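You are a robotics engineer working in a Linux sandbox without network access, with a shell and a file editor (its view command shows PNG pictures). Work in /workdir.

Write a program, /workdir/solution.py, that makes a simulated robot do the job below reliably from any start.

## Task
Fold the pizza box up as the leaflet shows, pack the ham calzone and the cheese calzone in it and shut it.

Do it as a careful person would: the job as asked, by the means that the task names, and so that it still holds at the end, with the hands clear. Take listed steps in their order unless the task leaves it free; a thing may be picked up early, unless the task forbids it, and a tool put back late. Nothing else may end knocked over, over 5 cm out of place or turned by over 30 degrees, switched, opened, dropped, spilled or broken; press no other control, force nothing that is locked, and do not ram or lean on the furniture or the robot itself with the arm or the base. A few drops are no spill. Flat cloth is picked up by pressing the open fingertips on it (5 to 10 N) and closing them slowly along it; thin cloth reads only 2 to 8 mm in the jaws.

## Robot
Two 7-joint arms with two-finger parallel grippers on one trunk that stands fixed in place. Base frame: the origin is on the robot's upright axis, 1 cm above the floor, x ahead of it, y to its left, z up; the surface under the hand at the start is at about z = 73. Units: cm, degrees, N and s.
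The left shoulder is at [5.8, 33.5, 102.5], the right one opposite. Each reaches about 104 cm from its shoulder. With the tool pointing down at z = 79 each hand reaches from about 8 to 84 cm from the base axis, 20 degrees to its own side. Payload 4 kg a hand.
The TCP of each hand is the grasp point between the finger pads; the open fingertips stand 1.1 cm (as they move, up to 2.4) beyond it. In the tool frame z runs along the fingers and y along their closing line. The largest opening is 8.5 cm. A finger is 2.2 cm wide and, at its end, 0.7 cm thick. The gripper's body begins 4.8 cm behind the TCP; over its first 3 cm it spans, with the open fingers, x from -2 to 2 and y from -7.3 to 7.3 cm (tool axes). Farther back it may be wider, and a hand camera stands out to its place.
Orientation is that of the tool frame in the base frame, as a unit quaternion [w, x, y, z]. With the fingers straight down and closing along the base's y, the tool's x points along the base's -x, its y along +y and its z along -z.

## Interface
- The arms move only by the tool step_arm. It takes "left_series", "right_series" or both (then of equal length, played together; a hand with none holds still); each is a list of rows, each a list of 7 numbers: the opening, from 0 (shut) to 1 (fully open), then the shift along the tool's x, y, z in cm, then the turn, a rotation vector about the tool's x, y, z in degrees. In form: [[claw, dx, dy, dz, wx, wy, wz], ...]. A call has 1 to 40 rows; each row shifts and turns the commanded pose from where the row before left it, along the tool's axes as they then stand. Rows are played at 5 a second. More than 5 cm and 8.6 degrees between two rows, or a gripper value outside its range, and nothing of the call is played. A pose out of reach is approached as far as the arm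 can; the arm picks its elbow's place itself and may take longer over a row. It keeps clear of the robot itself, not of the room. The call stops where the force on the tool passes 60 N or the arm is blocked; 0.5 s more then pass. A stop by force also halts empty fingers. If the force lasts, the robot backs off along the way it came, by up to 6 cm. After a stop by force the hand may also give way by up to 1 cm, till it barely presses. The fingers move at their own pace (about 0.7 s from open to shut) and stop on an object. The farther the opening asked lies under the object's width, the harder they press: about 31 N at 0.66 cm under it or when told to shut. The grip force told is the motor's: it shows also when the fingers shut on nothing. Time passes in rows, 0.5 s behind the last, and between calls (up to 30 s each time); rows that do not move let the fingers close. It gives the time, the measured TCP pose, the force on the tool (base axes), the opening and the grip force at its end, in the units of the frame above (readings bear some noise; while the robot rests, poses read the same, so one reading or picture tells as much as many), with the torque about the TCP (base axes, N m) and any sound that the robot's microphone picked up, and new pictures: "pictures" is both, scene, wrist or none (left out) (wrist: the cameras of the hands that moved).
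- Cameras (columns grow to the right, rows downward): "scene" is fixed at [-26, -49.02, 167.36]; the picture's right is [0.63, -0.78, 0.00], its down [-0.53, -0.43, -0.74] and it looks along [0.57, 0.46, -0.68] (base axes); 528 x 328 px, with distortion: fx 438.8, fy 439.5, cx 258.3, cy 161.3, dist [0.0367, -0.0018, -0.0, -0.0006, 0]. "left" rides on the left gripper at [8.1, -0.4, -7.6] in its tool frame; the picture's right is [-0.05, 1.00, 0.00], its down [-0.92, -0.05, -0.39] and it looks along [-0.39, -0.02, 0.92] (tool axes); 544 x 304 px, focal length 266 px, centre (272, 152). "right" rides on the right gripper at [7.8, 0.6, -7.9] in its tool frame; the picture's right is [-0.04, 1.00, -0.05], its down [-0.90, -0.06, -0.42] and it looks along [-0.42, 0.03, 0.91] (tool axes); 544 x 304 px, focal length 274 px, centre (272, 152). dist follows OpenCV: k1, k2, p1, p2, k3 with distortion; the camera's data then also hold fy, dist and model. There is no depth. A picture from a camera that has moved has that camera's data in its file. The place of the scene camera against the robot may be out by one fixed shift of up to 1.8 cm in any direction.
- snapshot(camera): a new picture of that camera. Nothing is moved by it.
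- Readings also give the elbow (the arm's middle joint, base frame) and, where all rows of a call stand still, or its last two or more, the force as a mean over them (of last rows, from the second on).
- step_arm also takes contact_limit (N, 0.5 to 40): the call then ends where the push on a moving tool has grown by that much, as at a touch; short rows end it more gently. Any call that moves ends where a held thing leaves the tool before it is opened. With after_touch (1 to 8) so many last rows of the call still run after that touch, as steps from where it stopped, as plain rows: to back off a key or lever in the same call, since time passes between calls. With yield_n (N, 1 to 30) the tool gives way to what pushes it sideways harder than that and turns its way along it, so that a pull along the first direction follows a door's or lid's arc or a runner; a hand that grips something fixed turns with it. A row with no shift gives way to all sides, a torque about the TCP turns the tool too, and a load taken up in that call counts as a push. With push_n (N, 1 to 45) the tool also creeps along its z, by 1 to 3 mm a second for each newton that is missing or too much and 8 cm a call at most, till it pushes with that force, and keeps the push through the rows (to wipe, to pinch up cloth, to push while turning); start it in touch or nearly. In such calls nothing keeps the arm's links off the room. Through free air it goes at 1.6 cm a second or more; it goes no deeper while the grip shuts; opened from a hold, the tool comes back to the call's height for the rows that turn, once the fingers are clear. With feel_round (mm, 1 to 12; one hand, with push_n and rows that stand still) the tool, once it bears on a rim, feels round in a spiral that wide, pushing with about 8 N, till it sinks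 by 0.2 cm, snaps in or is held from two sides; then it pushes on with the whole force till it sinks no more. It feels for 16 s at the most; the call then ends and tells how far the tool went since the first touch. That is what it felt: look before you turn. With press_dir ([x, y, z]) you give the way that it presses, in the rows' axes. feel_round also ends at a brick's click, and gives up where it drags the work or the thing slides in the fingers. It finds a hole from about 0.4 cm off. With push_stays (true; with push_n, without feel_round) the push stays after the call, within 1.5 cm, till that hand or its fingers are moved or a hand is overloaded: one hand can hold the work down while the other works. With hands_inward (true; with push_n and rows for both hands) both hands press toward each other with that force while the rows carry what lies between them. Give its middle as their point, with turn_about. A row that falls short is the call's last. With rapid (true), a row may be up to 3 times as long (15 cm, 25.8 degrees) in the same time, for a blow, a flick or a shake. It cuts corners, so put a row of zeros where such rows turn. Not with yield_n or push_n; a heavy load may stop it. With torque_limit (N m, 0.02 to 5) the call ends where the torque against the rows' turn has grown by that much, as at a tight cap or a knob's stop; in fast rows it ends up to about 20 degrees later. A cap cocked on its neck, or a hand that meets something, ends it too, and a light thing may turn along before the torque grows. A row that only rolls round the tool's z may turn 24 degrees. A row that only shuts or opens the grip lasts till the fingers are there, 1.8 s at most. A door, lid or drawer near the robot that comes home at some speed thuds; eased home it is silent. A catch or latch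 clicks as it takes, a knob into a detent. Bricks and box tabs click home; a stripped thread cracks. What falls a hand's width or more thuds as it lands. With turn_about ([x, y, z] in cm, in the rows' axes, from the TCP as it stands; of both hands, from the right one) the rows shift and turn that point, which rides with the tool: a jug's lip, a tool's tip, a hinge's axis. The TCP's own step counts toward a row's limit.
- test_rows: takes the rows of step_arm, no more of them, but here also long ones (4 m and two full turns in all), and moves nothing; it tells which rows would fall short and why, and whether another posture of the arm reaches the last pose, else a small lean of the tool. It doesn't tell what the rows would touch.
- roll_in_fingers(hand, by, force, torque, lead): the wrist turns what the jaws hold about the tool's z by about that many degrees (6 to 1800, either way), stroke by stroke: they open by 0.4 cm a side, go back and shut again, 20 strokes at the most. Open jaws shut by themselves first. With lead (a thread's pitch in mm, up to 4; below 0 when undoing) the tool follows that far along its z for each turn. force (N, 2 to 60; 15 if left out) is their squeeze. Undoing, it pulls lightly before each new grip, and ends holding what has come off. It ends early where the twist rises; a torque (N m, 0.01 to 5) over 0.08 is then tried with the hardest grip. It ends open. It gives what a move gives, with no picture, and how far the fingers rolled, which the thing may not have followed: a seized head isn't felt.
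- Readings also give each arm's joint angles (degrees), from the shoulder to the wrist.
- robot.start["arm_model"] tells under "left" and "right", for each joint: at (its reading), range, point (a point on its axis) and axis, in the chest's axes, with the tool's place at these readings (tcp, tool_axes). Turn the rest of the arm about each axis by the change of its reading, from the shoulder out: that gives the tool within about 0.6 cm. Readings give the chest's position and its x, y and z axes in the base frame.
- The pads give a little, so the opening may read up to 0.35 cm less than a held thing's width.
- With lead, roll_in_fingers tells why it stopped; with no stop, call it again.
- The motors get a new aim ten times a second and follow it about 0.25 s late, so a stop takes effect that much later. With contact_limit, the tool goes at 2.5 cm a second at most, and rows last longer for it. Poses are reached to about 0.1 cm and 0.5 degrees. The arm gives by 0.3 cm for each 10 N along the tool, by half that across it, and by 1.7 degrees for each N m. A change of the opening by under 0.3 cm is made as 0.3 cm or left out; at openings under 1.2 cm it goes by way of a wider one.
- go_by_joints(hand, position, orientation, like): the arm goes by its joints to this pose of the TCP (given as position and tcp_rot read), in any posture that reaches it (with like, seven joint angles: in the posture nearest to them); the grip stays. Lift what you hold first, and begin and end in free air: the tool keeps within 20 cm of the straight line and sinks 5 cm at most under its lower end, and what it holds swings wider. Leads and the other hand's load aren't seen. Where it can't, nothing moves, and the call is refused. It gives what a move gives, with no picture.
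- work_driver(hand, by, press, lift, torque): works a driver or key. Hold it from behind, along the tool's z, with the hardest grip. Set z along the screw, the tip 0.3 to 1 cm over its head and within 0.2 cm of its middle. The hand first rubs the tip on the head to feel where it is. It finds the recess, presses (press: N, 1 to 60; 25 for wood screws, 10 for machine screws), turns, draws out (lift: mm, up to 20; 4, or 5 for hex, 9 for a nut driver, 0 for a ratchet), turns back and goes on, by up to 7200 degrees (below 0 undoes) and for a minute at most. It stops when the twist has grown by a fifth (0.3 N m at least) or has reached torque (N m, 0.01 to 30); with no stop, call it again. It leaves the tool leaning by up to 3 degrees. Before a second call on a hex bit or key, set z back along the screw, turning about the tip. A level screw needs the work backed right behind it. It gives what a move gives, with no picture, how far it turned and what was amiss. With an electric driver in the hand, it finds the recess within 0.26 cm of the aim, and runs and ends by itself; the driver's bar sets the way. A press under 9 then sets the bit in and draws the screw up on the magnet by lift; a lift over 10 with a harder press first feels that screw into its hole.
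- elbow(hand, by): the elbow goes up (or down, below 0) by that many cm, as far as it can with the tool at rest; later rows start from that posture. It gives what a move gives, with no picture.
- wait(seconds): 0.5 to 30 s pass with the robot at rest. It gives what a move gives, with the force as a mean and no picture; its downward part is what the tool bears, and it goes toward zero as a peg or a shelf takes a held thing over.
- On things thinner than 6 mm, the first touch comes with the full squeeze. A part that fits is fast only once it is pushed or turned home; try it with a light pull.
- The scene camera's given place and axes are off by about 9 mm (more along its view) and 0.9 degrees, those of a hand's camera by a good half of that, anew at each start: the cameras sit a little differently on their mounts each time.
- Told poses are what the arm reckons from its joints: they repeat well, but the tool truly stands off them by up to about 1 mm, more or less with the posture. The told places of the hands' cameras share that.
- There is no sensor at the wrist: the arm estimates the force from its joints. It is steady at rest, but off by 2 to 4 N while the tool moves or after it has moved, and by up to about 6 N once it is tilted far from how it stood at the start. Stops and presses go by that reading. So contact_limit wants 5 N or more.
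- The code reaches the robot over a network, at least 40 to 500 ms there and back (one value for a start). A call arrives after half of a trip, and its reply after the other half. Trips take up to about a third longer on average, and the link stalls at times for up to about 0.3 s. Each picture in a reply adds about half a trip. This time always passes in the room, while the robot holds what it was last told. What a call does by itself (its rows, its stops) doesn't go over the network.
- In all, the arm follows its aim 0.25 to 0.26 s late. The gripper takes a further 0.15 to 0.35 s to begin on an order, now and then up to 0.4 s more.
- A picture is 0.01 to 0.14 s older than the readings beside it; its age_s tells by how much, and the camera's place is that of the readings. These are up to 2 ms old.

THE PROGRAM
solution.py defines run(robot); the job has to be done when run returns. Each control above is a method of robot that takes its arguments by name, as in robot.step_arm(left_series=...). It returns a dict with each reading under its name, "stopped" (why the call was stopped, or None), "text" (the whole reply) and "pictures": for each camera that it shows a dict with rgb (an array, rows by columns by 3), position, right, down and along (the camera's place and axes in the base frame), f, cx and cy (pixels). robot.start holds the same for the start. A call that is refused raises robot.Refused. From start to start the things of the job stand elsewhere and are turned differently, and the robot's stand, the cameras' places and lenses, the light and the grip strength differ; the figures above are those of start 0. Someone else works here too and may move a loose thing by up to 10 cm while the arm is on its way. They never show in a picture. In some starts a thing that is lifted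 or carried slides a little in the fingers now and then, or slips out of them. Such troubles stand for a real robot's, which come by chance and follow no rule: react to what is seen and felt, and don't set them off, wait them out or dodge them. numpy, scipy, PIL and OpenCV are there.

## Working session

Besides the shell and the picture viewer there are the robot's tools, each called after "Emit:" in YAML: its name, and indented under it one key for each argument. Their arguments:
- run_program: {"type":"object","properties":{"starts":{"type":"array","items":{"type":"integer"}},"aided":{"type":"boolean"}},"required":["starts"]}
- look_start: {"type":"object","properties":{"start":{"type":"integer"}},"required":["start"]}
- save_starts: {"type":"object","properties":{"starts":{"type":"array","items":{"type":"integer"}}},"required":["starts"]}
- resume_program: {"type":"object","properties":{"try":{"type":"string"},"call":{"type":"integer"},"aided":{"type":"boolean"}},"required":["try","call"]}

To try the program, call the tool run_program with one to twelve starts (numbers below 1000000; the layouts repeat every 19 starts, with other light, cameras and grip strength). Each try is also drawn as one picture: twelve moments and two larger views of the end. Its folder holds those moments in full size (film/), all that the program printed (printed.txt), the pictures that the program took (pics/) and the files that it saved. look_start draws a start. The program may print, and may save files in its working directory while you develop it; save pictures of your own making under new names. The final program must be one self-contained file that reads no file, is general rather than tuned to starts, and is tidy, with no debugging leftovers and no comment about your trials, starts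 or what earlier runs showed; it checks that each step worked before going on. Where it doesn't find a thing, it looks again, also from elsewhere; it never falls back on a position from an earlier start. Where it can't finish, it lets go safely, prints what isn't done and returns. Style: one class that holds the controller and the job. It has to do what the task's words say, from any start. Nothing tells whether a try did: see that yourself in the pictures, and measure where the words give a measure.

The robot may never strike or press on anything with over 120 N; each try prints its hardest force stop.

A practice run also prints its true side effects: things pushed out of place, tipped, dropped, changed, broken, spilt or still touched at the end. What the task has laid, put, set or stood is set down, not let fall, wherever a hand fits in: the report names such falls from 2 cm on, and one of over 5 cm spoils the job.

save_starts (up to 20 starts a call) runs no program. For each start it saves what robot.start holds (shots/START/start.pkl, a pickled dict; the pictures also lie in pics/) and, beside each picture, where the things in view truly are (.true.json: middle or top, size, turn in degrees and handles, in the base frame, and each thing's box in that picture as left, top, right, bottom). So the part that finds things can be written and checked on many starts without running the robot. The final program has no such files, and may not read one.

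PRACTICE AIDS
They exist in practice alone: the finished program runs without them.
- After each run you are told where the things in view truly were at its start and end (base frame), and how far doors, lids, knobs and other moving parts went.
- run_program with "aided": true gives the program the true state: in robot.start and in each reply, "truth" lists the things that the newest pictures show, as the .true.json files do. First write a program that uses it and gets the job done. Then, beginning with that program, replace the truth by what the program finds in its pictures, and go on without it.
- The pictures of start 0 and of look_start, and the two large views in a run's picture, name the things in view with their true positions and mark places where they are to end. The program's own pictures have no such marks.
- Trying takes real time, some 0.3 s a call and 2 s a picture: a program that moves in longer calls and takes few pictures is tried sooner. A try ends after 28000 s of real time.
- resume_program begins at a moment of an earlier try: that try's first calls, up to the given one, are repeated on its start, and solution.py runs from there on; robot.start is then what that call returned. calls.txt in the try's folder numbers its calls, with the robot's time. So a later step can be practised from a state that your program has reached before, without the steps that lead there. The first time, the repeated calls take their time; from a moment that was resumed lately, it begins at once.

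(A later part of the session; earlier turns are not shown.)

```bash
cd /workdir && cat src/00_head.py src/10_init.py src/40_fold.py
```

```text
"""Folds a pizza box from its blank, packs two calzones in it and shuts it.

One hand pins the card to the table while the other raises a panel by its edge and
bends it well past upright, so that it stays up after springing back.

Units are cm, degrees and N. The box frame has its origin on the table under the middle
of the box's floor, y toward the lid, x to the right and z up.
"""
from contextlib import suppress
from functools import partial
from itertools import product
from types import SimpleNamespace

import cv2
import numpy as np
from scipy.ndimage import gaussian_filter, grey_erosion
from scipy.optimize import least_squares
from scipy.spatial.transform import Rotation

X, Y, Z = np.eye(3)
HANDS = ("left", "right")
OTHER = {"left": "right", "right": "left"}

# The arms: link lengths, joint senses and the joint angles that a plan may use.
UPPER_ARM, FOREARM, WRIST_TO_TCP = 42.08, 31.43, 30.95
JOINT_SENSE = {"left": np.array([-1, 1, 1, 1, 1, 1, 1]), "right": np.array([1, 1, -1, 1, -1, 1, -1])}
JOINT_LIMIT = np.array([160, 118, 160, 139, 160, 110, 163])
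JOINT_GIVE, TIP_GIVE = 7.8e-6, 0.0355
PIN_FORCE, PIN_REACH = 38, 69
AWKWARD = 7
SWIVELS = np.array([-45, -30, -15, 0, 15, 30, 45])

# The gripper: its stroke, the end face of the shut fingers and balls (x, y, z, radius) that cover it.
JAW_STROKE, FINGER_WIDTH, FINGER_THICKNESS, TIP = 8.5, 2.2, 0.68, 2.4
HAND_BALLS = np.array([
    (0, 0, 1.3, 1.3), (0, 0, -1, 1.7), (0, 1.5, -3.5, 2), (0, -1.5, -3.5, 2), (0, 4.1, -7, 2.4), (0, -4.1, -7, 2.4),
    (0, 0, -8, 3.8), (0, 0, -11.5, 4), (0, 0, -16, 4.6), (0, 0, -21, 4.6), (8, 0, -9, 2.7), (-4, 0, -11, 2.5),
    (5.5, 2.5, -15.5, 2.7), (5.5, -2.5, -15.5, 2.7), (0, 0, -26, 4.7), (0, 0, -31, 5.2)])
RADII = np.r_[HAND_BALLS[:, 3], 4.5, 4.5, 4.5, 4.8, 6, 5.3, 5.3, 5.5]
WRIST_BALL = 14

# The blank: half the floor's width, panel lengths and where the lid's creases lie.
CARD, CREASE_TORQUE = 0.3, 28
HALF, WALL, WALL_TOP, INNER_WALL = 7.65, 4.3, 0.7, 4.0
EAR_CREASE, FRONT_EAR, BACK_EAR = 7.33, 5.4, 4.86
LID_HALF, LID_END, WING, FLAP = 7.2, 26.26, 3.4, 3.4
LID = LID_END - HALF - WALL
FRONT_PINS = [(x, y, CARD, abs(x) / 8) for x, y in ((0, 3.5), (3, 3), (-3, 3), (0, 1))]

# The creases in the leaflet's order: the angle at which each comes to rest, and the least that will do.
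STAGES = [{"side-1": (94, 78), "side1": (94, 78)},
          {"ear-1-1": (85, 62), "ear1-1": (85, 62), "ear-11": (85, 62), "ear11": (85, 62)},
          {"top": (87, 65)}, {"front": (43, 28)}, {"inner": (84, 70)},
          {"wing-1": (88, 74), "wing1": (88, 74), "flap": (57, 42)}, {"back": (22, 12)}, {"lid": (23, 10)}]
RESTS = {name: rest for stage in STAGES for name, (rest, _) in stage.items()}
FOLLOWERS = {"side-1": {"ear-1-1": -43, "ear-11": -43}, "side1": {"ear1-1": -43, "ear11": -43},
             "ear-11": {"side-1": 88}, "ear11": {"side1": 88}, "lid": {"back": 46},
             "inner": {"side-1": 90, "side1": 90, "ear-1-1": 90, "ear1-1": 90, "front": 89, "top": 95, "inner": 84}}
OUTCOMES = {"inner": {"front": range(35, 75, 5), "inner": (0, 35)}, "lid": {"back": range(10, 65, 4), "lid": range(0, 40, 6)},
            "shut": {"back": range(35, 91, 5), "lid": range(20, 80, 5)}}
TRAY_STEPS, LID_STEPS = list(RESTS)[:9], list(RESTS)[9:] + ["shut"]

# The other things: heights that the arms keep above, a calzone's outline and changes of colour that mark edges.
STOVE_HEIGHT, POT_HEIGHT, LEAFLET_HEIGHT, LEAFLET_LEAN, BOARD, CALZONE_HEIGHT = 23, 43, 27, 15, 1.0, 2.5
CALZONE = np.c_[[0, 2.5, 4.7, 5.1, 4.7, 3.6, 1.95, 0, -1.95, -3.6, -4.7, -5.1, -4.7, -2.5, 0],
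                [-2.35, -2.3, -2.05, -1.5, 0, 1.2, 2.05, 2.35, 2.05, 1.2, 0, -1.5, -2.05, -2.3, -2.35], np.zeros(15)]
BERTHS, PERCHED = np.array([(-2.9, 0.4, CARD), (2.9, 0.4, CARD)]), 1.9
BRIGHTER, WARMER = np.array([0.2, 0.4, 0.4]), np.array([1.0, 0, -1])


def cos(angle):
    return np.cos(np.radians(angle))


def sin(angle):
    return np.sin(np.radians(angle))


def norm(vectors):
    return np.linalg.norm(vectors, axis=-1)


def unit(vectors):
    return vectors / np.maximum(norm(vectors), 1e-9)[..., None]


def turn(axis, angles):
    """Rotation matrices about an axis."""
    vectors = np.radians(angles)[..., None] * np.asarray(axis, float)
    return Rotation.from_rotvec(vectors.reshape(-1, 3)).as_matrix().reshape(vectors.shape + (3,))


def attitude(heading, lean=0, toward=0):
    """Tool axes with the fingers down, the camera on the side of `heading` and the wrist leaning `toward`."""
    return turn([-sin(toward), cos(toward), 0], lean) @ turn(Z, heading) @ np.diag([1.0, -1, -1])


def attitudes(headings, towards, leans=(14, 28)):
    """Choices of tool axes, upright or leaning, each with a cost."""
    return [(attitude(heading, lean, toward), lean / 14) for heading in headings
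            for lean, toward in [(0, 0), *product(leans, towards)]]


def face_normal(outline):
    return unit(np.cross(outline, np.roll(outline, -1, 0)).sum(0))


def along_line(corners, spacing):
    """Evenly spaced points on a chain of straight lines."""
    corners = np.asarray(corners, float)
    parts = [np.linspace(a, b, int(norm(b - a) / spacing) + 1, endpoint=False) for a, b in zip(corners, corners[1:])]
    return np.vstack(parts + [corners[-1:]])


class PizzaBoxPacker:
    """The controller and the job. A step that cannot be done raises RuntimeError."""


    def __init__(self, robot):
        self.robot, self.reading = robot, robot.start
        chest = np.array(robot.start["chest position"])
        self.shoulder = {"left": chest + (6, 33, 0), "right": chest + (6, -33, 0)}
        self.aim = {hand: self.pose(hand) for hand in HANDS}
        self.opening = {hand: min(robot.start[hand + "_width"], JAW_STROKE) for hand in HANDS}
        self.pinning, self.gripping, self.relief, self.clicks = None, None, Z * 3, 0
        self.packed, self.loose, self.berths, self.slipped_at = [], [], [], None
        self.cameras, self.mounts = {}, {camera: np.zeros(6) for camera in ("scene", *HANDS)}
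        for hand, (place, axes) in self.aim.items():
            picture = robot.start["pictures"][hand]
            self.cameras[hand] = (picture["position"] - place) @ axes, unit(picture["along"] @ axes + 0.7 * Z)
        self.table, self.table_middle, self.table_edges, self.obstacles, self.patches = 74.0, None, None, {}, []
        self.box, self.folds = np.zeros(3), dict.fromkeys(RESTS, 0.0)
        points, _, out, _ = self.rims(self.folds)
        self.cut = np.isinf(self.first_hit(self.panels(self.folds).values(), Z * 99, points + 0.05 * out))

    # ---- Folding: each step yields its plan, and goes on once the hands have taken their places ----

    def plan_stroke(self, points, choices, spots, support, **after):
        """Plans a stroke through box points. The `support` point has to lie on the table."""
        strokes = [([self.finger(point, axes) for point in points], cost, axes)
                   for axes, cost in choices if self.on_table(self.to_base(support))]
        return self.plan_pair(strokes, self.pin_choices(spots, [self.folds, self.folds | after]))

    def at_crease(self, crease, out, axes):
        """Two ways to name a pose of the finger's leading rim: by distance and height, or behind a tilted panel."""
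        axes = turn(np.cross(out, Z), 2) @ axes

        def at(far, high):
            return self.finger(np.r_[crease, high] + out * far, axes, -out)

        def behind(angle, radius):
            return at(radius * cos(angle) + CARD / 2 * sin(angle), radius * sin(angle) + CARD / 2 * (1 - cos(angle)))

        return at, behind

    def follow_holder(self):
        """The pinned box goes along where the holding hand gives way."""
        place, axes = self.pose(self.pinning)
        shift = (place - self.aim[self.pinning][0]) * (1, 1, 0)
        self.box, self.aim[self.pinning] = self.box + shift, (place, axes)

    def lift_edge(self, hand, at, length, force):
        """Bears on the edge of a low panel and leads it up on its arc by friction.

        Returns False where the edge stands high enough already to ride up the finger.
        """
        def bearing(angle):
            place, axes = at(length * cos(angle), length * sin(angle) - 0.1)
            push = turn(np.cross(out, Z), angle) @ (Z * CREASE_TORQUE / length * min(angle / 20, 1) - out * force)
            return place + give @ push, axes

        self.glide(hand, [at(length + 0.7, 0.8), at(length + 0.7, -0.1)], pace=0.6)
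        out, give, idle = at(1, 0)[0] - at(0, 0)[0], self.give(hand), self.force(hand)
        self.glide(hand, [bearing(0)], pace=0.4, rest=1)
        self.follow_holder()
        if (self.force(hand) - idle) @ out < force / 2:
            return False
        length = (self.pose(hand)[0] - at(0, 0)[0]) @ out
        return self.glide(hand, [bearing(angle) for angle in range(0, 61, 10)], pace=0.5)

    def raise_panel(self, name, crease, out, length, peak, spots):
        """Lifts a flat panel until the finger gets behind it, then bends it over to `peak` degrees."""
        keys = [np.r_[crease, high] + out * far for far, high in ((length + 2, 8), (length + 2, 0), (-2, 1.5))]
        heading = np.degrees(np.arctan2(out[1], out[0]))
        choices = attitudes((heading, heading + 180), (heading - 90, heading + 90))
        hand, axes = yield self.plan_stroke(keys, choices, spots, np.r_[crease, 0] + out, **{name: min(peak, 80)})
        at, behind = self.at_crease(crease, out, axes)
        self.glide(hand, [at(length + 1, 6.5), at(length + 1, 1.5)])
        for force in (18, 18, 20, 24, 28, 28):
            if not self.lift_edge(hand, at, length, force):
                break
            self.glide(hand, [at(length * 0.7, length * 0.9), at(length + 0.7, length * 0.55)], pace=0.6)
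        else:
            raise RuntimeError("the finger finds no hold on the card's edge")
        self.glide(hand, [behind(angle, length - 0.9) for angle in np.linspace(45, peak, 9)], pace=0.6, rest=10)
        self.glide(hand, [*(behind(angle, length - 0.6) for angle in np.linspace(peak, 70, 5)), at(length / 2, 7)], pace=0.9)

    def raise_side(self, sx):
        spots = [(-sx * x, y, CARD, abs(y) / 4) for x, y in ((4.5, 0), (4.5, 3.5), (4.5, -3.5), (2.5, 0))]
        return self.raise_panel(f"side{sx}", (sx * HALF, 0), sx * X, WALL, 185, spots)

    def raise_wing(self, sx):
        spots = [(-sx * x, 20 + y, CARD, abs(y) / 4) for x, y in ((4, 0), (4, 3), (4, -3.5), (2.5, 0))]
        return self.raise_panel(f"wing{sx}", (sx * LID_HALF, 20), sx * X, WING, 168, spots)

    def raise_flap(self):
        spots = [(x, 15, CARD, abs(x) / 4) for x in (-3, -1.5, 0, 1.5, 3)]
        return self.raise_panel("flap", (0, LID_END), Y, FLAP, 112, spots)

    def turn_ear(self, sx, sy):
        """Sweeps an ear round the end of its side wall into the box."""
        keys = np.array([(12, 6.5, 8), (12, 6.5, 1.2), (8, 10.5, 1.2), (5, 5, 1.2)]) * (sx, sy, 1)
        spots = [(-sx * x, -sy * y, CARD, 0) for x, y in ((4.5, 0), (4, 4), (0, 4), (4, -3), (-3, 4))]
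        hand, axes = yield self.plan_stroke(keys, attitudes(range(0, 360, 90), range(0, 360, 90), [14]), spots, (0, 0, 0))

        def behind(angle, high=1.2, gap=0.0):
            along, facing = np.array([-sx * sin(angle), sy * cos(angle), 0]), np.array([sx * cos(angle), sy * sin(angle), 0])
            gap += CARD / 2 + abs(facing @ axes)[:2] @ (FINGER_WIDTH / 2, FINGER_THICKNESS) + 3 * max(facing @ axes[:, 2], 0)
            return self.jaws((sx * 7.75, sy * EAR_CREASE, high) + 3.2 * along + gap * facing, axes, 0)

        self.glide(hand, [behind(-60, 6.5, 1.5), behind(-60, gap=1.5)], pace=2)
        self.glide(hand, [behind(angle) for angle in np.linspace(-60, 155, 15)], pace=0.8, rest=6)
        self.glide(hand, [*(behind(angle) for angle in np.linspace(155, 80, 5)), behind(80, 7)], pace=1.2)

    def crease_top(self):
        """Lifts the wall's top and the inner wall as one piece, which breaks the crease nearer the front wall."""
        return self.raise_panel("top", (0, -HALF - WALL), -Y, WALL_TOP + INNER_WALL, 170, FRONT_PINS)

    def raise_front(self):
        return self.raise_panel("front", (0, -HALF), -Y, WALL, 85, FRONT_PINS)

    def astride(self, outer, inner, axes):
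        """The pose and opening that put the two fingertips on these (y, z) points, a little toward the camera's side."""
        span, (y, z) = np.subtract(inner, outer), np.add(inner, outer) / 2
        middle = 2 * axes[0, 0], y, z + abs(axes[2, 0]) * FINGER_WIDTH / 2
        return self.jaws(middle, turn(X, np.degrees(np.arctan2(span[1], span[0]))) @ axes, norm(span))

    def roll_inner_wall(self):
        """Rolls the inner wall over the ears between the jaws, and rocks the pinched wall until its tabs click home."""
        def rock(*tilts):
            for tilt in tilts:
                width = self.reading[hand + "_width"]
                middle = 2 * axes[0, 0], -7.8 + width / 2 + min(tilt, 0) * 0.03, 0.9 + abs(axes[2, 0]) * FINGER_WIDTH / 2
                self.glide(hand, [self.jaws(middle, turn(X, tilt) @ axes, width)[:2]], pace=0.3, rest=1)

        outer = (-13, 9), (-12.5, 1.7), (-7.8, 3.5), (-7.8, 3.5), (-7.8, 2.7), (-7.9, 2.1), (-8, 1.3), (-8, 0.7)
        inner = (-5.8, 12.4), (-5.3, 5.3), (-1.5, 6.9), (-3.8, 6.5), (-3.7, 3.8), (-4.1, 2.2), (-4.7, 1.3), (-5.4, 0.7)
        pins = self.pin_choices([(x, y + 1, z, cost) for x, y, z, cost in FRONT_PINS], [self.folds])
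        strokes = [([self.astride(outer[i], inner[i], axes) for i in (0, 1, 3, 7)], cost, axes)
                   for heading in (0, 180) for axes, cost in attitudes([heading], [heading], (12, 24))]
        hand, axes = yield self.plan_pair(strokes, pins)
        self.set_jaws(hand, 8)
        self.glide(hand, [self.astride(outer[1], inner[1], axes)], pace=2)
        self.clicks = 0
        for tips in zip(outer[2:], inner[2:]):
            any(self.glide(hand, [self.astride(*tips, axes)], pace=0.4) for _ in range(3))
        self.gripping = hand
        self.set_jaws(hand, 0)
        for _ in range(8):
            if self.clicks:
                return rock(-8, 10, 0)
            rock(-8, 10)
        raise RuntimeError("the tabs do not click home")

    @staticmethod
    def on_lid(back, lid, far, deep):
        """The box point that lies `far` along the lid and `deep` on its inner side, for these fold angles."""
        return (0, HALF, CARD / 2) + turn(X, back) @ (Y * WALL + turn(X, lid) @ (0, far, deep))

    def crease_back(self):
        """Takes a wing in the jaws and swings the lid and the back wall up as one piece."""
        def holding(sx, axes, angle, back_off=0.0):
            axes = turn(X, min(angle, 40)) @ axes
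            point = self.on_lid(angle, 0, 6.7, 1.2) + X * sx * (LID_HALF + 0.05) - axes[:, 2] * back_off
            return self.jaws(point, axes, 0)[:2]

        strokes = [([holding(sx, attitude(heading, lean, 90), *key) for key in ((0, 7), (0,), (55,), (30, 6))],
                    0, (sx, attitude(heading, lean, 90))) for sx, heading, lean in product((-1, 1), (90, 270), (10, 20))]
        spots = [(x, y, CARD, 0) for x, y in product((-3.5, 0, 3.5), (-2.5, 1))]
        hand, (sx, axes) = yield self.plan_pair(strokes, self.pin_choices(spots, [self.folds | {"back": 90}]))
        self.set_jaws(hand, 2.5)
        self.glide(hand, [holding(sx, axes, 0, 6), holding(sx, axes, 0)], pace=1.5)
        self.gripping = hand
        self.set_jaws(hand, 0)
        self.glide(hand, [holding(sx, axes, angle) for angle in np.linspace(0, 55, 12)], rest=5)
        self.glide(hand, [holding(sx, axes, angle) for angle in np.linspace(55, 27, 6)])
        self.let_go()
        self.glide(hand, [holding(sx, axes, 27, 7)])

    def raise_back(self):
        """Pushes the lid from behind until the back wall stands and the lid's own crease is broken."""
        def behind(axes, angle, under, off=0.0):
            point = self.on_lid(min(angle, 90), max(angle - 90, 0), LID - under * (angle > 90), -CARD / 2)
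            return self.finger(point + Y * off - Z * under * (angle <= 90), axes, -Y)

        keys = (20, -8, 3), (20, 3.5, 3), (90, 2), (140, 2)
        strokes = [([behind(axes, *key) for key in keys], cost, axes) for axes, cost in attitudes((90, 270), (0, 180))]
        spots = [(x, -7.3, WALL + CARD, abs(x) / 8) for x in (-3, 0, 3)]
        hand, axes = yield self.plan_pair(strokes, self.pin_choices(spots, [self.folds | {"back": 90, "lid": 50}]))
        self.glide(hand, [behind(axes, *keys[1])])
        self.glide(hand, [behind(axes, a, np.interp(a, (20, 60), (3.5, 2))) for a in range(20, 141, 5)], pace=1, rest=10)
        self.glide(hand, [*(behind(axes, a, 2) for a in range(130, 50, -10)), behind(axes, 55, -6)], pace=1.5)

    def shut_lid(self):
        """Leads the lid down by its flap and tucks that in, while the other hand backs the box."""
        def on_flap(axes, back, lid, flap, far, rim, shift=(0, 0, 0)):
            spot = far * np.array([cos(flap), sin(flap)]) + CARD / 2 * np.array([sin(flap), -cos(flap)])
            return self.finger(self.on_lid(back, lid, LID + spot[0], spot[1]) + shift, axes, rim * Y)

        back, lid, flap = (self.folds[name] for name in ("back", "lid", "flap"))
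        lead = [(back, lid, flap, 2.3, -1, (0, 2, 5)), (back, lid, flap, 2.3, -1, (0, 2, -0.5)), (58, 28, flap, 2.4, -1),
                (72, 34, flap, 2.6, -1), (86, 39, flap, 1.2, 1), (90, 50, flap + 3, 2.2, 1)]
        tuck = [(90, *angles, 2, 1, (0, ahead, 0)) for *angles, ahead in
                ((50, flap + 3, -0.4), (56, 72, -0.1), (63, 86, 0.1), (72, 104, 0.2), (81, 100, 0.2))]
        at_edge = not self.on_table(self.to_base(self.panels(self.folds)["floor"]), 2.5).all()
        strokes = [([on_flap(axes, *key) for key in (lead[0], lead[-1], tuck[-1])], cost + AWKWARD * at_edge, axes)
                   for axes, cost in attitudes((90, 270), (0, 180))]
        stops = [([self.finger((0, HALF + CARD / 2 - 0.4, 3.4), turn(X, -3) @ axes, -Y)], cost / 2, None)
                 for axes, cost in attitudes((90, 270), range(0, 181, 45))]
        plan = self.plan_pair(strokes, self.stacked(stops), alone=1)
        backing, plan.pin = getattr(plan, "pin", None), None
        hand, axes = yield plan
        backer, (stop, stop_axes), rear = OTHER[hand], backing.pose, turn(Z, self.box[2]) @ Y
        self.glide(hand, [on_flap(axes, *key) for key in lead], pace=0.6)
        self.folds = self.folds | {"back": 90, "lid": 50}
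        if not self.try_travel(backer, (stop + 2 * rear + Z * 8, stop_axes), backing.swivel):
            self.glide(hand, [on_flap(axes, *key) for key in lead[::-1]], pace=0.6)
            raise RuntimeError("the hand finds no way behind the box")
        self.glide(backer, [(stop + 2 * rear, stop_axes), (stop, stop_axes)], pace=0.8)
        self.glide(hand, [on_flap(axes, *key) for key in tuck], pace=0.4, rest=5)
        self.glide(hand, [(self.aim[hand][0] - 2 * rear, self.aim[hand][1])], pace=0.05)
        self.glide(hand, [self.finger((0, y, 9), axes, Y) for y in (-8.5, -3.8)], pace=0.8)
        self.glide(hand, [self.finger((0, -3.8, WALL + CARD + 0.1), axes, Y)], pace=0.4, rest=5)
        self.glide(backer, [(stop + 2 * rear, stop_axes)], pace=0.8)

    def slide_box(self, way):
        """Takes a side wall in the jaws and slides the box over the table through a chain of poses."""
        def holding(sx, axes):
            place, axes = self.finger((sx * (HALF + 0.15), 0, 1.2), axes)
            place, axes = self.to_box(place), turn(Z, -self.box[2]) @ axes
            poses = list(zip(self.spread(way, place[None])[:, 0], turn(Z, way[:, 2]) @ axes))
            return [(poses[0][0] + Z * 7, poses[0][1]), *poses, (poses[-1][0] + Z * 7, poses[-1][1])]

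        strokes = [(holding(sx, axes), cost, (sx, axes)) for sx in (-1, 1) if self.folds[f"side{sx}"] > 70
                   for axes, cost in attitudes((90, 270), (90, 270), [20])]
        hand, grip = yield self.plan_solo(strokes)
        way[0] = self.box
        poses = holding(*grip)
        self.set_jaws(hand, 2.5)
        self.glide(hand, poses[:2], pace=1.5)
        self.gripping = hand
        self.set_jaws(hand, 0)
        self.glide(hand, poses[2:-1], pace=0.8, rest=2)
        self.box = way[-1]
```

```bash
cd /workdir && cat src/20_motion.py
```

```text
    # ---- Moving the hands ----

    def pose(self, hand):
        w, x, y, z = self.reading[hand + "_tcp_rot"]
        return np.array(self.reading[hand + "_position"], float), Rotation.from_quat([x, y, z, w]).as_matrix()

    def force(self, hand):
        return np.array(self.reading[hand + "_wrist_force"], float)

    def rows(self, hand, poses, pace):
        """Rows that lead in straight lines through poses (place, axes and maybe opening), at most `pace` cm each."""
        rows = []
        for goal, goal_axes, *opening in poses:
            (place, axes), width = self.aim[hand], self.opening[hand]
            widen = opening[0] - width if opening else 0
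            spin = Rotation.from_matrix(axes.T @ goal_axes).as_rotvec(degrees=True)
            count = int(np.ceil(max(1, norm(goal - place) / pace, abs(widen) / pace, norm(spin) / 8)))
            for step in range(count):
                shift = (axes @ turn(spin, step / count)).T @ (goal - place)
                claw = np.clip((width + widen * (step + 1) / count) / JAW_STROKE, 0, 1)
                rows.append([claw, *(shift / count), *(spin / count)])
            self.aim[hand], self.opening[hand] = (goal, goal_axes), width + widen
        return np.array(rows).tolist()

    def glide(self, hand, poses=(), pace=3.0, rest=0, **options):
        """Moves through the poses and rests for some rows. Returns False where a touch or a slip ended the move."""
        if len(poses):
            balls = self.balls_along(hand, poses)
            for gaps in self.gap(balls, self.balls_now(OTHER[hand]), RADII), self.room_gap(balls):
                if gaps.min() < min(gaps[0] - 0.3, -0.7):
                    raise RuntimeError(f"the {hand} arm has no room for its move")
        rows = self.rows(hand, poses, pace)
        return self.play({hand: rows + self.rows(hand, [self.aim[hand]] * rest, pace)}, **options)

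    def play(self, rows, **options):
        for first in range(0, max(map(len, rows.values())), 40):
            series = {hand + "_series": rows[hand][first:first + 40] for hand in rows}
            self.reading = self.robot.step_arm(**series, **options)
            self.clicks += (self.reading.get("heard") or "").count("click")
            stop = self.reading["stopped"] or next((key for key in self.reading if "out of reach" in key), None)
            if stop:
                self.aim = {each: self.pose(each) for each in HANDS}
                if "as much as was asked" in stop or "left the tool" in stop or "blocked" in stop and "push_n" in options:
                    return False
                raise RuntimeError(stop)
        return True

    def set_jaws(self, hand, width):
        if abs(width - self.opening[hand]) > 0.05:
            self.opening[hand] = float(np.clip(width, 0, JAW_STROKE))
            any(self.glide(hand, rest=2) for _ in range(3))

    def give(self, hand):
        """The matrix that tells how far the fingertips give way under a force."""
        places, axes, _ = self.place_arm(hand, self.posture(hand)[0] + np.eye(5, 7, -1))
        tips = places + TIP * axes[..., 2]
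        levers = np.degrees(tips[1:] - tips[0])
        return JOINT_GIVE * levers.T @ levers + TIP_GIVE * np.eye(3)

    def pin(self, hand, place, axes):
        """Comes down on the card at this pose and keeps pressing it straight on the table, as hard as the arm can."""
        force = PIN_FORCE * min(1, (PIN_REACH / norm((place + TIP * axes[:, 2] - self.shoulder[hand])[:2])) ** 2)
        give = self.give(hand)
        up = unit(give @ Z)
        self.glide(hand, [(place + up * 0.8, axes)])
        idle, load, press = self.force(hand), np.zeros(3), dict(push_stays=True, press_dir=(axes.T @ -up).tolist())
        for _ in range(6):
            if norm(load[:2]) < 6 and self.force(hand)[2] > 0.9 * force:
                break
            eased = [(self.aim[hand][0] + give[:, :2] @ load[:2], axes)] if load[2] > 10 else []
            if not self.glide(hand, eased, pace=0.4, rest=2 if eased else 6, push_n=force * up[2], **press):
                force *= 0.8
            load = self.force(hand) - idle
        self.relief = place + up * 0.8 - self.aim[hand][0] + give[:, 2] * load[2]
        self.pinning, self.aim[hand] = hand, self.pose(hand)
        if load[2] < force / 2:
            raise RuntimeError("the holding hand does not bear on the box")

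    def unpin(self):
        """Takes the holding hand's push back the way it was built up, so that the box is not dragged."""
        hand, self.pinning = self.pinning, None
        if hand:
            place, axes = self.aim[hand] = self.pose(hand)
            self.glide(hand, [(place + self.relief, axes), (place + self.relief + Z, axes)], pace=0.8)
            self.aim[hand] = self.pose(hand)

    def rise(self, hand, height=8):
        """Lifts the fingertips to this height over the table, straight up or along the tool, as there is more room."""
        place, axes = self.pose(hand)
        missing = self.table + height - (place + TIP * axes[:, 2])[2]
        if missing > 1.2:
            ways = [[(place + way * missing * part, axes) for part in (0.5, 1)] for way in (Z, axes[:, 2] / axes[2, 2])]
            balls = np.array([self.balls_along(hand, way)[1:] for way in ways])
            gaps = np.minimum(self.gap(balls, self.balls_now(OTHER[hand]), RADII), self.room_gap(balls))
            best = np.minimum(gaps.min(1), 1.5).argmax()
            self.stand_aside(OTHER[hand], balls[best], 0)
            self.glide(hand, ways[best][-1:])

    def let_go(self):
        """Opens the jaws a little from what they hold; a calzone is first set down."""
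        hand = self.gripping
        if hand:
            place, axes = self.pose(hand)
            drop = (place + TIP * axes[:, 2])[2] - self.table - BOARD
            if self.opening[hand] > 3 and self.reading[hand + "_finger_force"] > 0.7 and drop > 1.5:
                self.glide(hand, [(place - Z * drop, axes)], pace=0.5, contact_limit=5)
            self.gripping = None
            self.set_jaws(hand, max(self.reading[hand + "_width"] + 0.9, 2.5))

    def free_hands(self):
        """Takes both hands off the work, last the one that holds it down or else the lower one."""
        self.let_go()
        if self.pinning:
            with suppress(RuntimeError):
                self.rise(OTHER[self.pinning])
        self.unpin()
        for hand in sorted(HANDS, key=lambda each: -self.pose(each)[0][2]):
            self.rise(hand)
            self.set_jaws(hand, 0)

    # ---- The arms' postures and what they may hit ----

    def solve_arm(self, hand, places, axes, swivels):
        """Joint angles and elbows for tool poses, with the elbow swung to the left by `swivels`."""
        shoulder = self.shoulder[hand]
        reach = places - WRIST_TO_TCP * axes[..., 2] - shoulder
        span, ahead = norm(reach)[..., None], unit(reach)
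        up = unit(Z - ahead * ahead[..., 2:])
        foot = np.minimum((UPPER_ARM ** 2 - FOREARM ** 2 + span ** 2) / (2 * span), UPPER_ARM - 1e-3)
        aside = up * cos(swivels)[..., None] + np.cross(up, ahead) * sin(swivels)[..., None]
        upper = foot * ahead + np.sqrt(UPPER_ARM ** 2 - foot ** 2) * aside
        u, f = unit(upper), unit(reach - upper)
        hinge = unit(np.cross(u, f))
        wrist = np.stack([np.cross(hinge, f), hinge, f], -2) @ axes
        joints = np.degrees(np.stack([
            np.arctan2(u[..., 1], u[..., 0]), np.arccos(u[..., 2]),
            np.arctan2(hinge[..., 2], -np.cross(hinge, u)[..., 2]), np.arccos(np.clip((u * f).sum(-1), -1, 1)),
            np.arctan2(wrist[..., 1, 2], wrist[..., 0, 2]), np.arccos(np.clip(wrist[..., 2, 2], -1, 1)),
            np.arctan2(-wrist[..., 2, 1], wrist[..., 2, 0])], -1))
        flipped = joints * [1, 1, 1, 1, 1, -1, 1] + [0, 0, 0, 0, 180, 0, 180]
        joints = np.where(abs(joints[..., 4:5]) > 100, flipped, joints)
        return (joints * JOINT_SENSE[hand] + 180) % 360 - 180, shoulder + upper

    def place_arm(self, hand, joints):
        """Tool poses and elbows for joint angles."""
        q = np.moveaxis(joints * JOINT_SENSE[hand], -1, 0)
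        upper = turn(Z, q[0]) @ turn(Y, q[1]) @ turn(Z, q[2])
        fore = upper @ turn(Y, q[3])
        axes = fore @ turn(Z, q[4]) @ turn(Y, q[5]) @ turn(Z, q[6] + 180)
        elbows = self.shoulder[hand] + UPPER_ARM * upper[..., 2]
        return elbows + FOREARM * fore[..., 2] + WRIST_TO_TCP * axes[..., 2], axes, elbows

    def posture(self, hand):
        """The model's joint angles and swivel that match the readings."""
        swivels = np.arange(-100.0, 101)
        joints, elbows = self.solve_arm(hand, *self.pose(hand), swivels)
        best = norm(elbows - self.reading[hand + "_elbow"]).argmin()
        read = np.array(self.reading[hand + "_joint angles"])
        twins = np.array([joints[best], joints[best] * [1, 1, 1, 1, 1, -1, 1] + [0, 0, 0, 0, 180, 0, 180]])
        offsets = (twins - read + 180) % 360 - 180
        return read + offsets[norm(offsets).argmin()], swivels[best]

    def balls(self, hand, places, axes, elbows):
        """Centres of the balls that cover the hand and the arm."""
        gripper = places[..., None, :] + HAND_BALLS[:, :3] @ np.swapaxes(axes, -1, -2)
        wrists, elbows = (places - WRIST_TO_TCP * axes[..., 2])[..., None, :], elbows[..., None, :]
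        fore = wrists + (elbows - wrists) * np.linspace(0.2, 1, 5)[:, None]
        upper = elbows + (self.shoulder[hand] - elbows) * np.linspace(0.2, 0.6, 3)[:, None]
        return np.concatenate([np.broadcast_to(gripper, fore.shape[:-2] + gripper.shape[-2:]), fore, upper], -2)

    def balls_now(self, hand):
        return self.balls(hand, *self.pose(hand), np.array(self.reading[hand + "_elbow"]))

    def follow(self, hand, places, axes, swivels):
        """Joint angles and elbows along strokes (..., key poses, ...): the elbow swings so that the joints move least."""
        keys = []
        for pose in zip(np.moveaxis(places, -2, 0), np.moveaxis(axes, -3, 0)):
            if keys:
                joints, nudged = (self.solve_arm(hand, *pose, swivels + nudge)[0] for nudge in (0, 1))
                slope, change = (np.array([nudged - joints, joints - keys[-1][0]]) + 90) % 180 - 90
                swivels = swivels - np.clip((slope * change).sum(-1) / (slope ** 2).sum(-1), -30, 30)
            keys.append(self.solve_arm(hand, *pose, swivels))
        return [np.stack(part, -2) for part in zip(*keys)]

    def balls_along(self, hand, poses):
        places, axes = (np.array([pose[part] for pose in (self.pose(hand), *poses)]) for part in (0, 1))
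        return self.balls(hand, places, axes, self.follow(hand, places, axes, self.posture(hand)[1])[1])

    @staticmethod
    def gap(balls, others, other_radii, first=0):
        """Least distance from each set of an arm's balls (from the `first` on) to some other balls."""
        radii, balls = RADII[first:balls.shape[-2]], balls[..., first:, :]
        squares = (balls ** 2).sum(-1)[..., None] + (others ** 2).sum(-1) - 2 * balls @ others.T
        return ((np.sqrt(np.maximum(squares, 0)) - other_radii).min(-1, initial=99) - radii).min(-1)

    def distance(self, points, kind=""):
        """How far each point is from the nearest obstacle of a kind; obstacles are bounded by planes."""
        gaps = np.full(points.shape[:-1], 99.0)
        for name, planes in self.obstacles.items():
            if kind in name:
                gaps = np.minimum(gaps, (points @ planes[:, :3].T - planes[:, 3]).max(-1))
        return gaps

    def room_gap(self, balls):
        """Least distance from each set of an arm's balls to the room. The fingers may touch the table and food to pack."""
        things = (self.distance(balls) - RADII)[..., 2 if self.loose else 0:]
        return np.minimum(things.min(-1), (balls[..., 2] - self.table - RADII)[..., 4:].min(-1))

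    def postures(self, hand, places, axes, costs):
        """The usable postures for candidate strokes (n, key poses, ...), cheapest first."""
        index, swivels = np.repeat(np.arange(len(places)), len(SWIVELS)), np.tile(SWIVELS, len(places))
        joints, elbows = self.follow(hand, places[index], axes[index], swivels)
        slack = np.minimum((JOINT_LIMIT - abs(joints)).min((1, 2)), joints[..., 3].min(1) - 24)
        keep = (slack > 0) & (abs(np.diff(joints, axis=1)) < 90).all((1, 2))
        index, swivels, joints, elbows, slack = index[keep], swivels[keep], joints[keep], elbows[keep], slack[keep]
        balls = self.balls(hand, places[index], axes[index], elbows)
        gaps = self.room_gap(balls).min(1)
        costs = (np.asarray(costs)[index] + (swivels / 45) ** 2 + np.maximum(0, 1 - slack / 15)
                 + np.maximum(0, 2 - gaps / 2) + np.maximum(0, 2 - abs(joints[..., 5]).min(1) / 10)
                 + abs(joints[:, 0] - self.reading[hand + "_joint angles"]).max(1) / 150)
        order = [i for i in costs.argsort() if gaps[i] > 0.5]
        return SimpleNamespace(index=index[order], swivels=swivels[order], balls=balls[order], costs=costs[order])

    def routes(self, hand, pose, swivel):
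        """Yields chains of joint angles that lead to a pose without touching anything, shortest first."""
        start, start_swivel = self.posture(hand)
        goal = self.solve_arm(hand, *pose, np.array(swivel))[0]
        others, card = self.balls_now(OTHER[hand]), self.to_base(self.card_points(self.folds))

        def gaps(joints):
            balls = self.balls(hand, *self.place_arm(hand, joints))
            return np.stack([self.room_gap(balls) - 1.5, self.gap(balls, others, RADII) - 1.5,
                             self.gap(balls, card, 1.0), balls[..., 0, 2] - self.table - 5,
                             (JOINT_LIMIT + 5 - abs(joints)).min(-1), joints[..., 3] - 15], -1)

        def lifted(joints, end, end_swivel):
            place, axes = end
            home = unit((self.shoulder[hand] - place) * (1, 1, 0))
            shifts = np.array([Z * rise + home * back for rise, back in product((0, 5, 12, 20), (0, 7, 16))])
            vias = self.solve_arm(hand, place + shifts, axes, np.array(end_swivel))[0]
            return np.vstack([joints, vias[1:]])

        def clear(a, b):
            key = a.tobytes() + b.tobytes()
            if key not in known:
                known[key] = (gaps(np.linspace(a, b, int(abs(b - a).max() / 2) + 3)) > least).all()
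            return known[key]

        known, (at_start, at_goal) = {}, gaps(np.array([start, goal]))
        least = np.minimum(np.minimum(at_start, np.maximum(at_goal, -1.2)) - 0.3, 0)
        chains = []
        for out, back in product(lifted(start, self.pose(hand), start_swivel), lifted(goal, pose, swivel)):
            for middle in (out, np.r_[out[:6], back[6]], np.r_[back[:6], out[6]]):
                chain = np.array([start, out, middle, back, goal])
                chains.append(chain[np.r_[True, np.diff(chain, axis=0).any(1)]])
        chains.sort(key=lambda chain: (abs(np.diff(chain, axis=0)).max(1) + 20).sum())
        return (chain[1:] for chain in chains if all(map(clear, chain, chain[1:])))

    def try_travel(self, hand, pose, swivel):
        """Takes the hand through free air to a pose. Returns whether there was a way."""
        chain = next(self.routes(hand, pose, swivel), None)
        for joints in () if chain is None else chain:
            self.swing(hand, joints)
        return chain is not None

    def swing(self, hand, joints):
        """Goes straight to these joint angles, or else leads the tool along the same way by rows."""
        places, turns, _ = self.place_arm(hand, np.linspace(self.posture(hand)[0], joints, 9)[1:])
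        try:
            self.reading = self.robot.go_by_joints(
                hand=hand, position=places[-1].tolist(), like=joints.tolist(),
                orientation=np.roll(Rotation.from_matrix(turns[-1]).as_quat(), 1).tolist())
        except self.robot.Refused:
            self.glide(hand, list(zip(places, turns)))
        self.aim[hand] = places[-1], turns[-1]
        if self.reading["stopped"]:
            self.aim = {each: self.pose(each) for each in HANDS}
            raise RuntimeError(f"the {hand} arm was stopped on its way")

    def stand_aside(self, hand, keep_clear, margin):
        """Parks the hand well away from the other arm's postures in `keep_clear` if it is within `margin` of them."""
        others, radii = keep_clear.reshape(-1, 3), np.tile(RADII, len(keep_clear))
        if hand in (self.pinning, self.gripping) or self.gap(self.balls_now(hand), others, radii) > margin:
            return
        place, axes = self.pose(hand)
        heading = np.degrees(np.arctan2(axes[1, 0], axes[0, 0]))
        spots = [(self.shoulder[hand] * (1, 1, 0) + (x, y, self.table + z), attitude(angle)) for x, y, z, angle in
                 product(range(16, 60, 8), range(-32, 33, 8), (14, 24, 34, 44), (heading, -60, 0, 60))]
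        places, turns = (np.array(part)[:, None] for part in zip(*spots))
        found = self.postures(hand, places, turns, norm(places[:, 0] - place) / 15)
        gaps = np.minimum(self.gap(found.balls[:, 0], others, radii),
                          self.gap(found.balls[:, 0], self.balls_now(OTHER[hand]), RADII) + 1)
        costs = found.costs + np.maximum(12 - gaps, 0) * (margin + 2) / 8
        for i in [i for i in costs.argsort() if gaps[i] > 3][:25]:
            if self.try_travel(hand, spots[found.index[i]], found.swivels[i]):
                return
        raise RuntimeError(f"the {hand} hand finds no room to stand aside")

    def travel(self, hand, pose, swivel, stroke_balls):
        """Takes the hand to the pose where a stroke begins; the other hand makes way unless it holds the box."""
        self.stand_aside(OTHER[hand], stroke_balls, 1.5)
        if not self.try_travel(hand, pose, swivel):
            self.stand_aside(OTHER[hand], np.vstack([stroke_balls, [self.balls_now(hand)]]), 9)
            if not self.try_travel(hand, pose, swivel):
                raise RuntimeError(f"the {hand} hand finds no free way")
```

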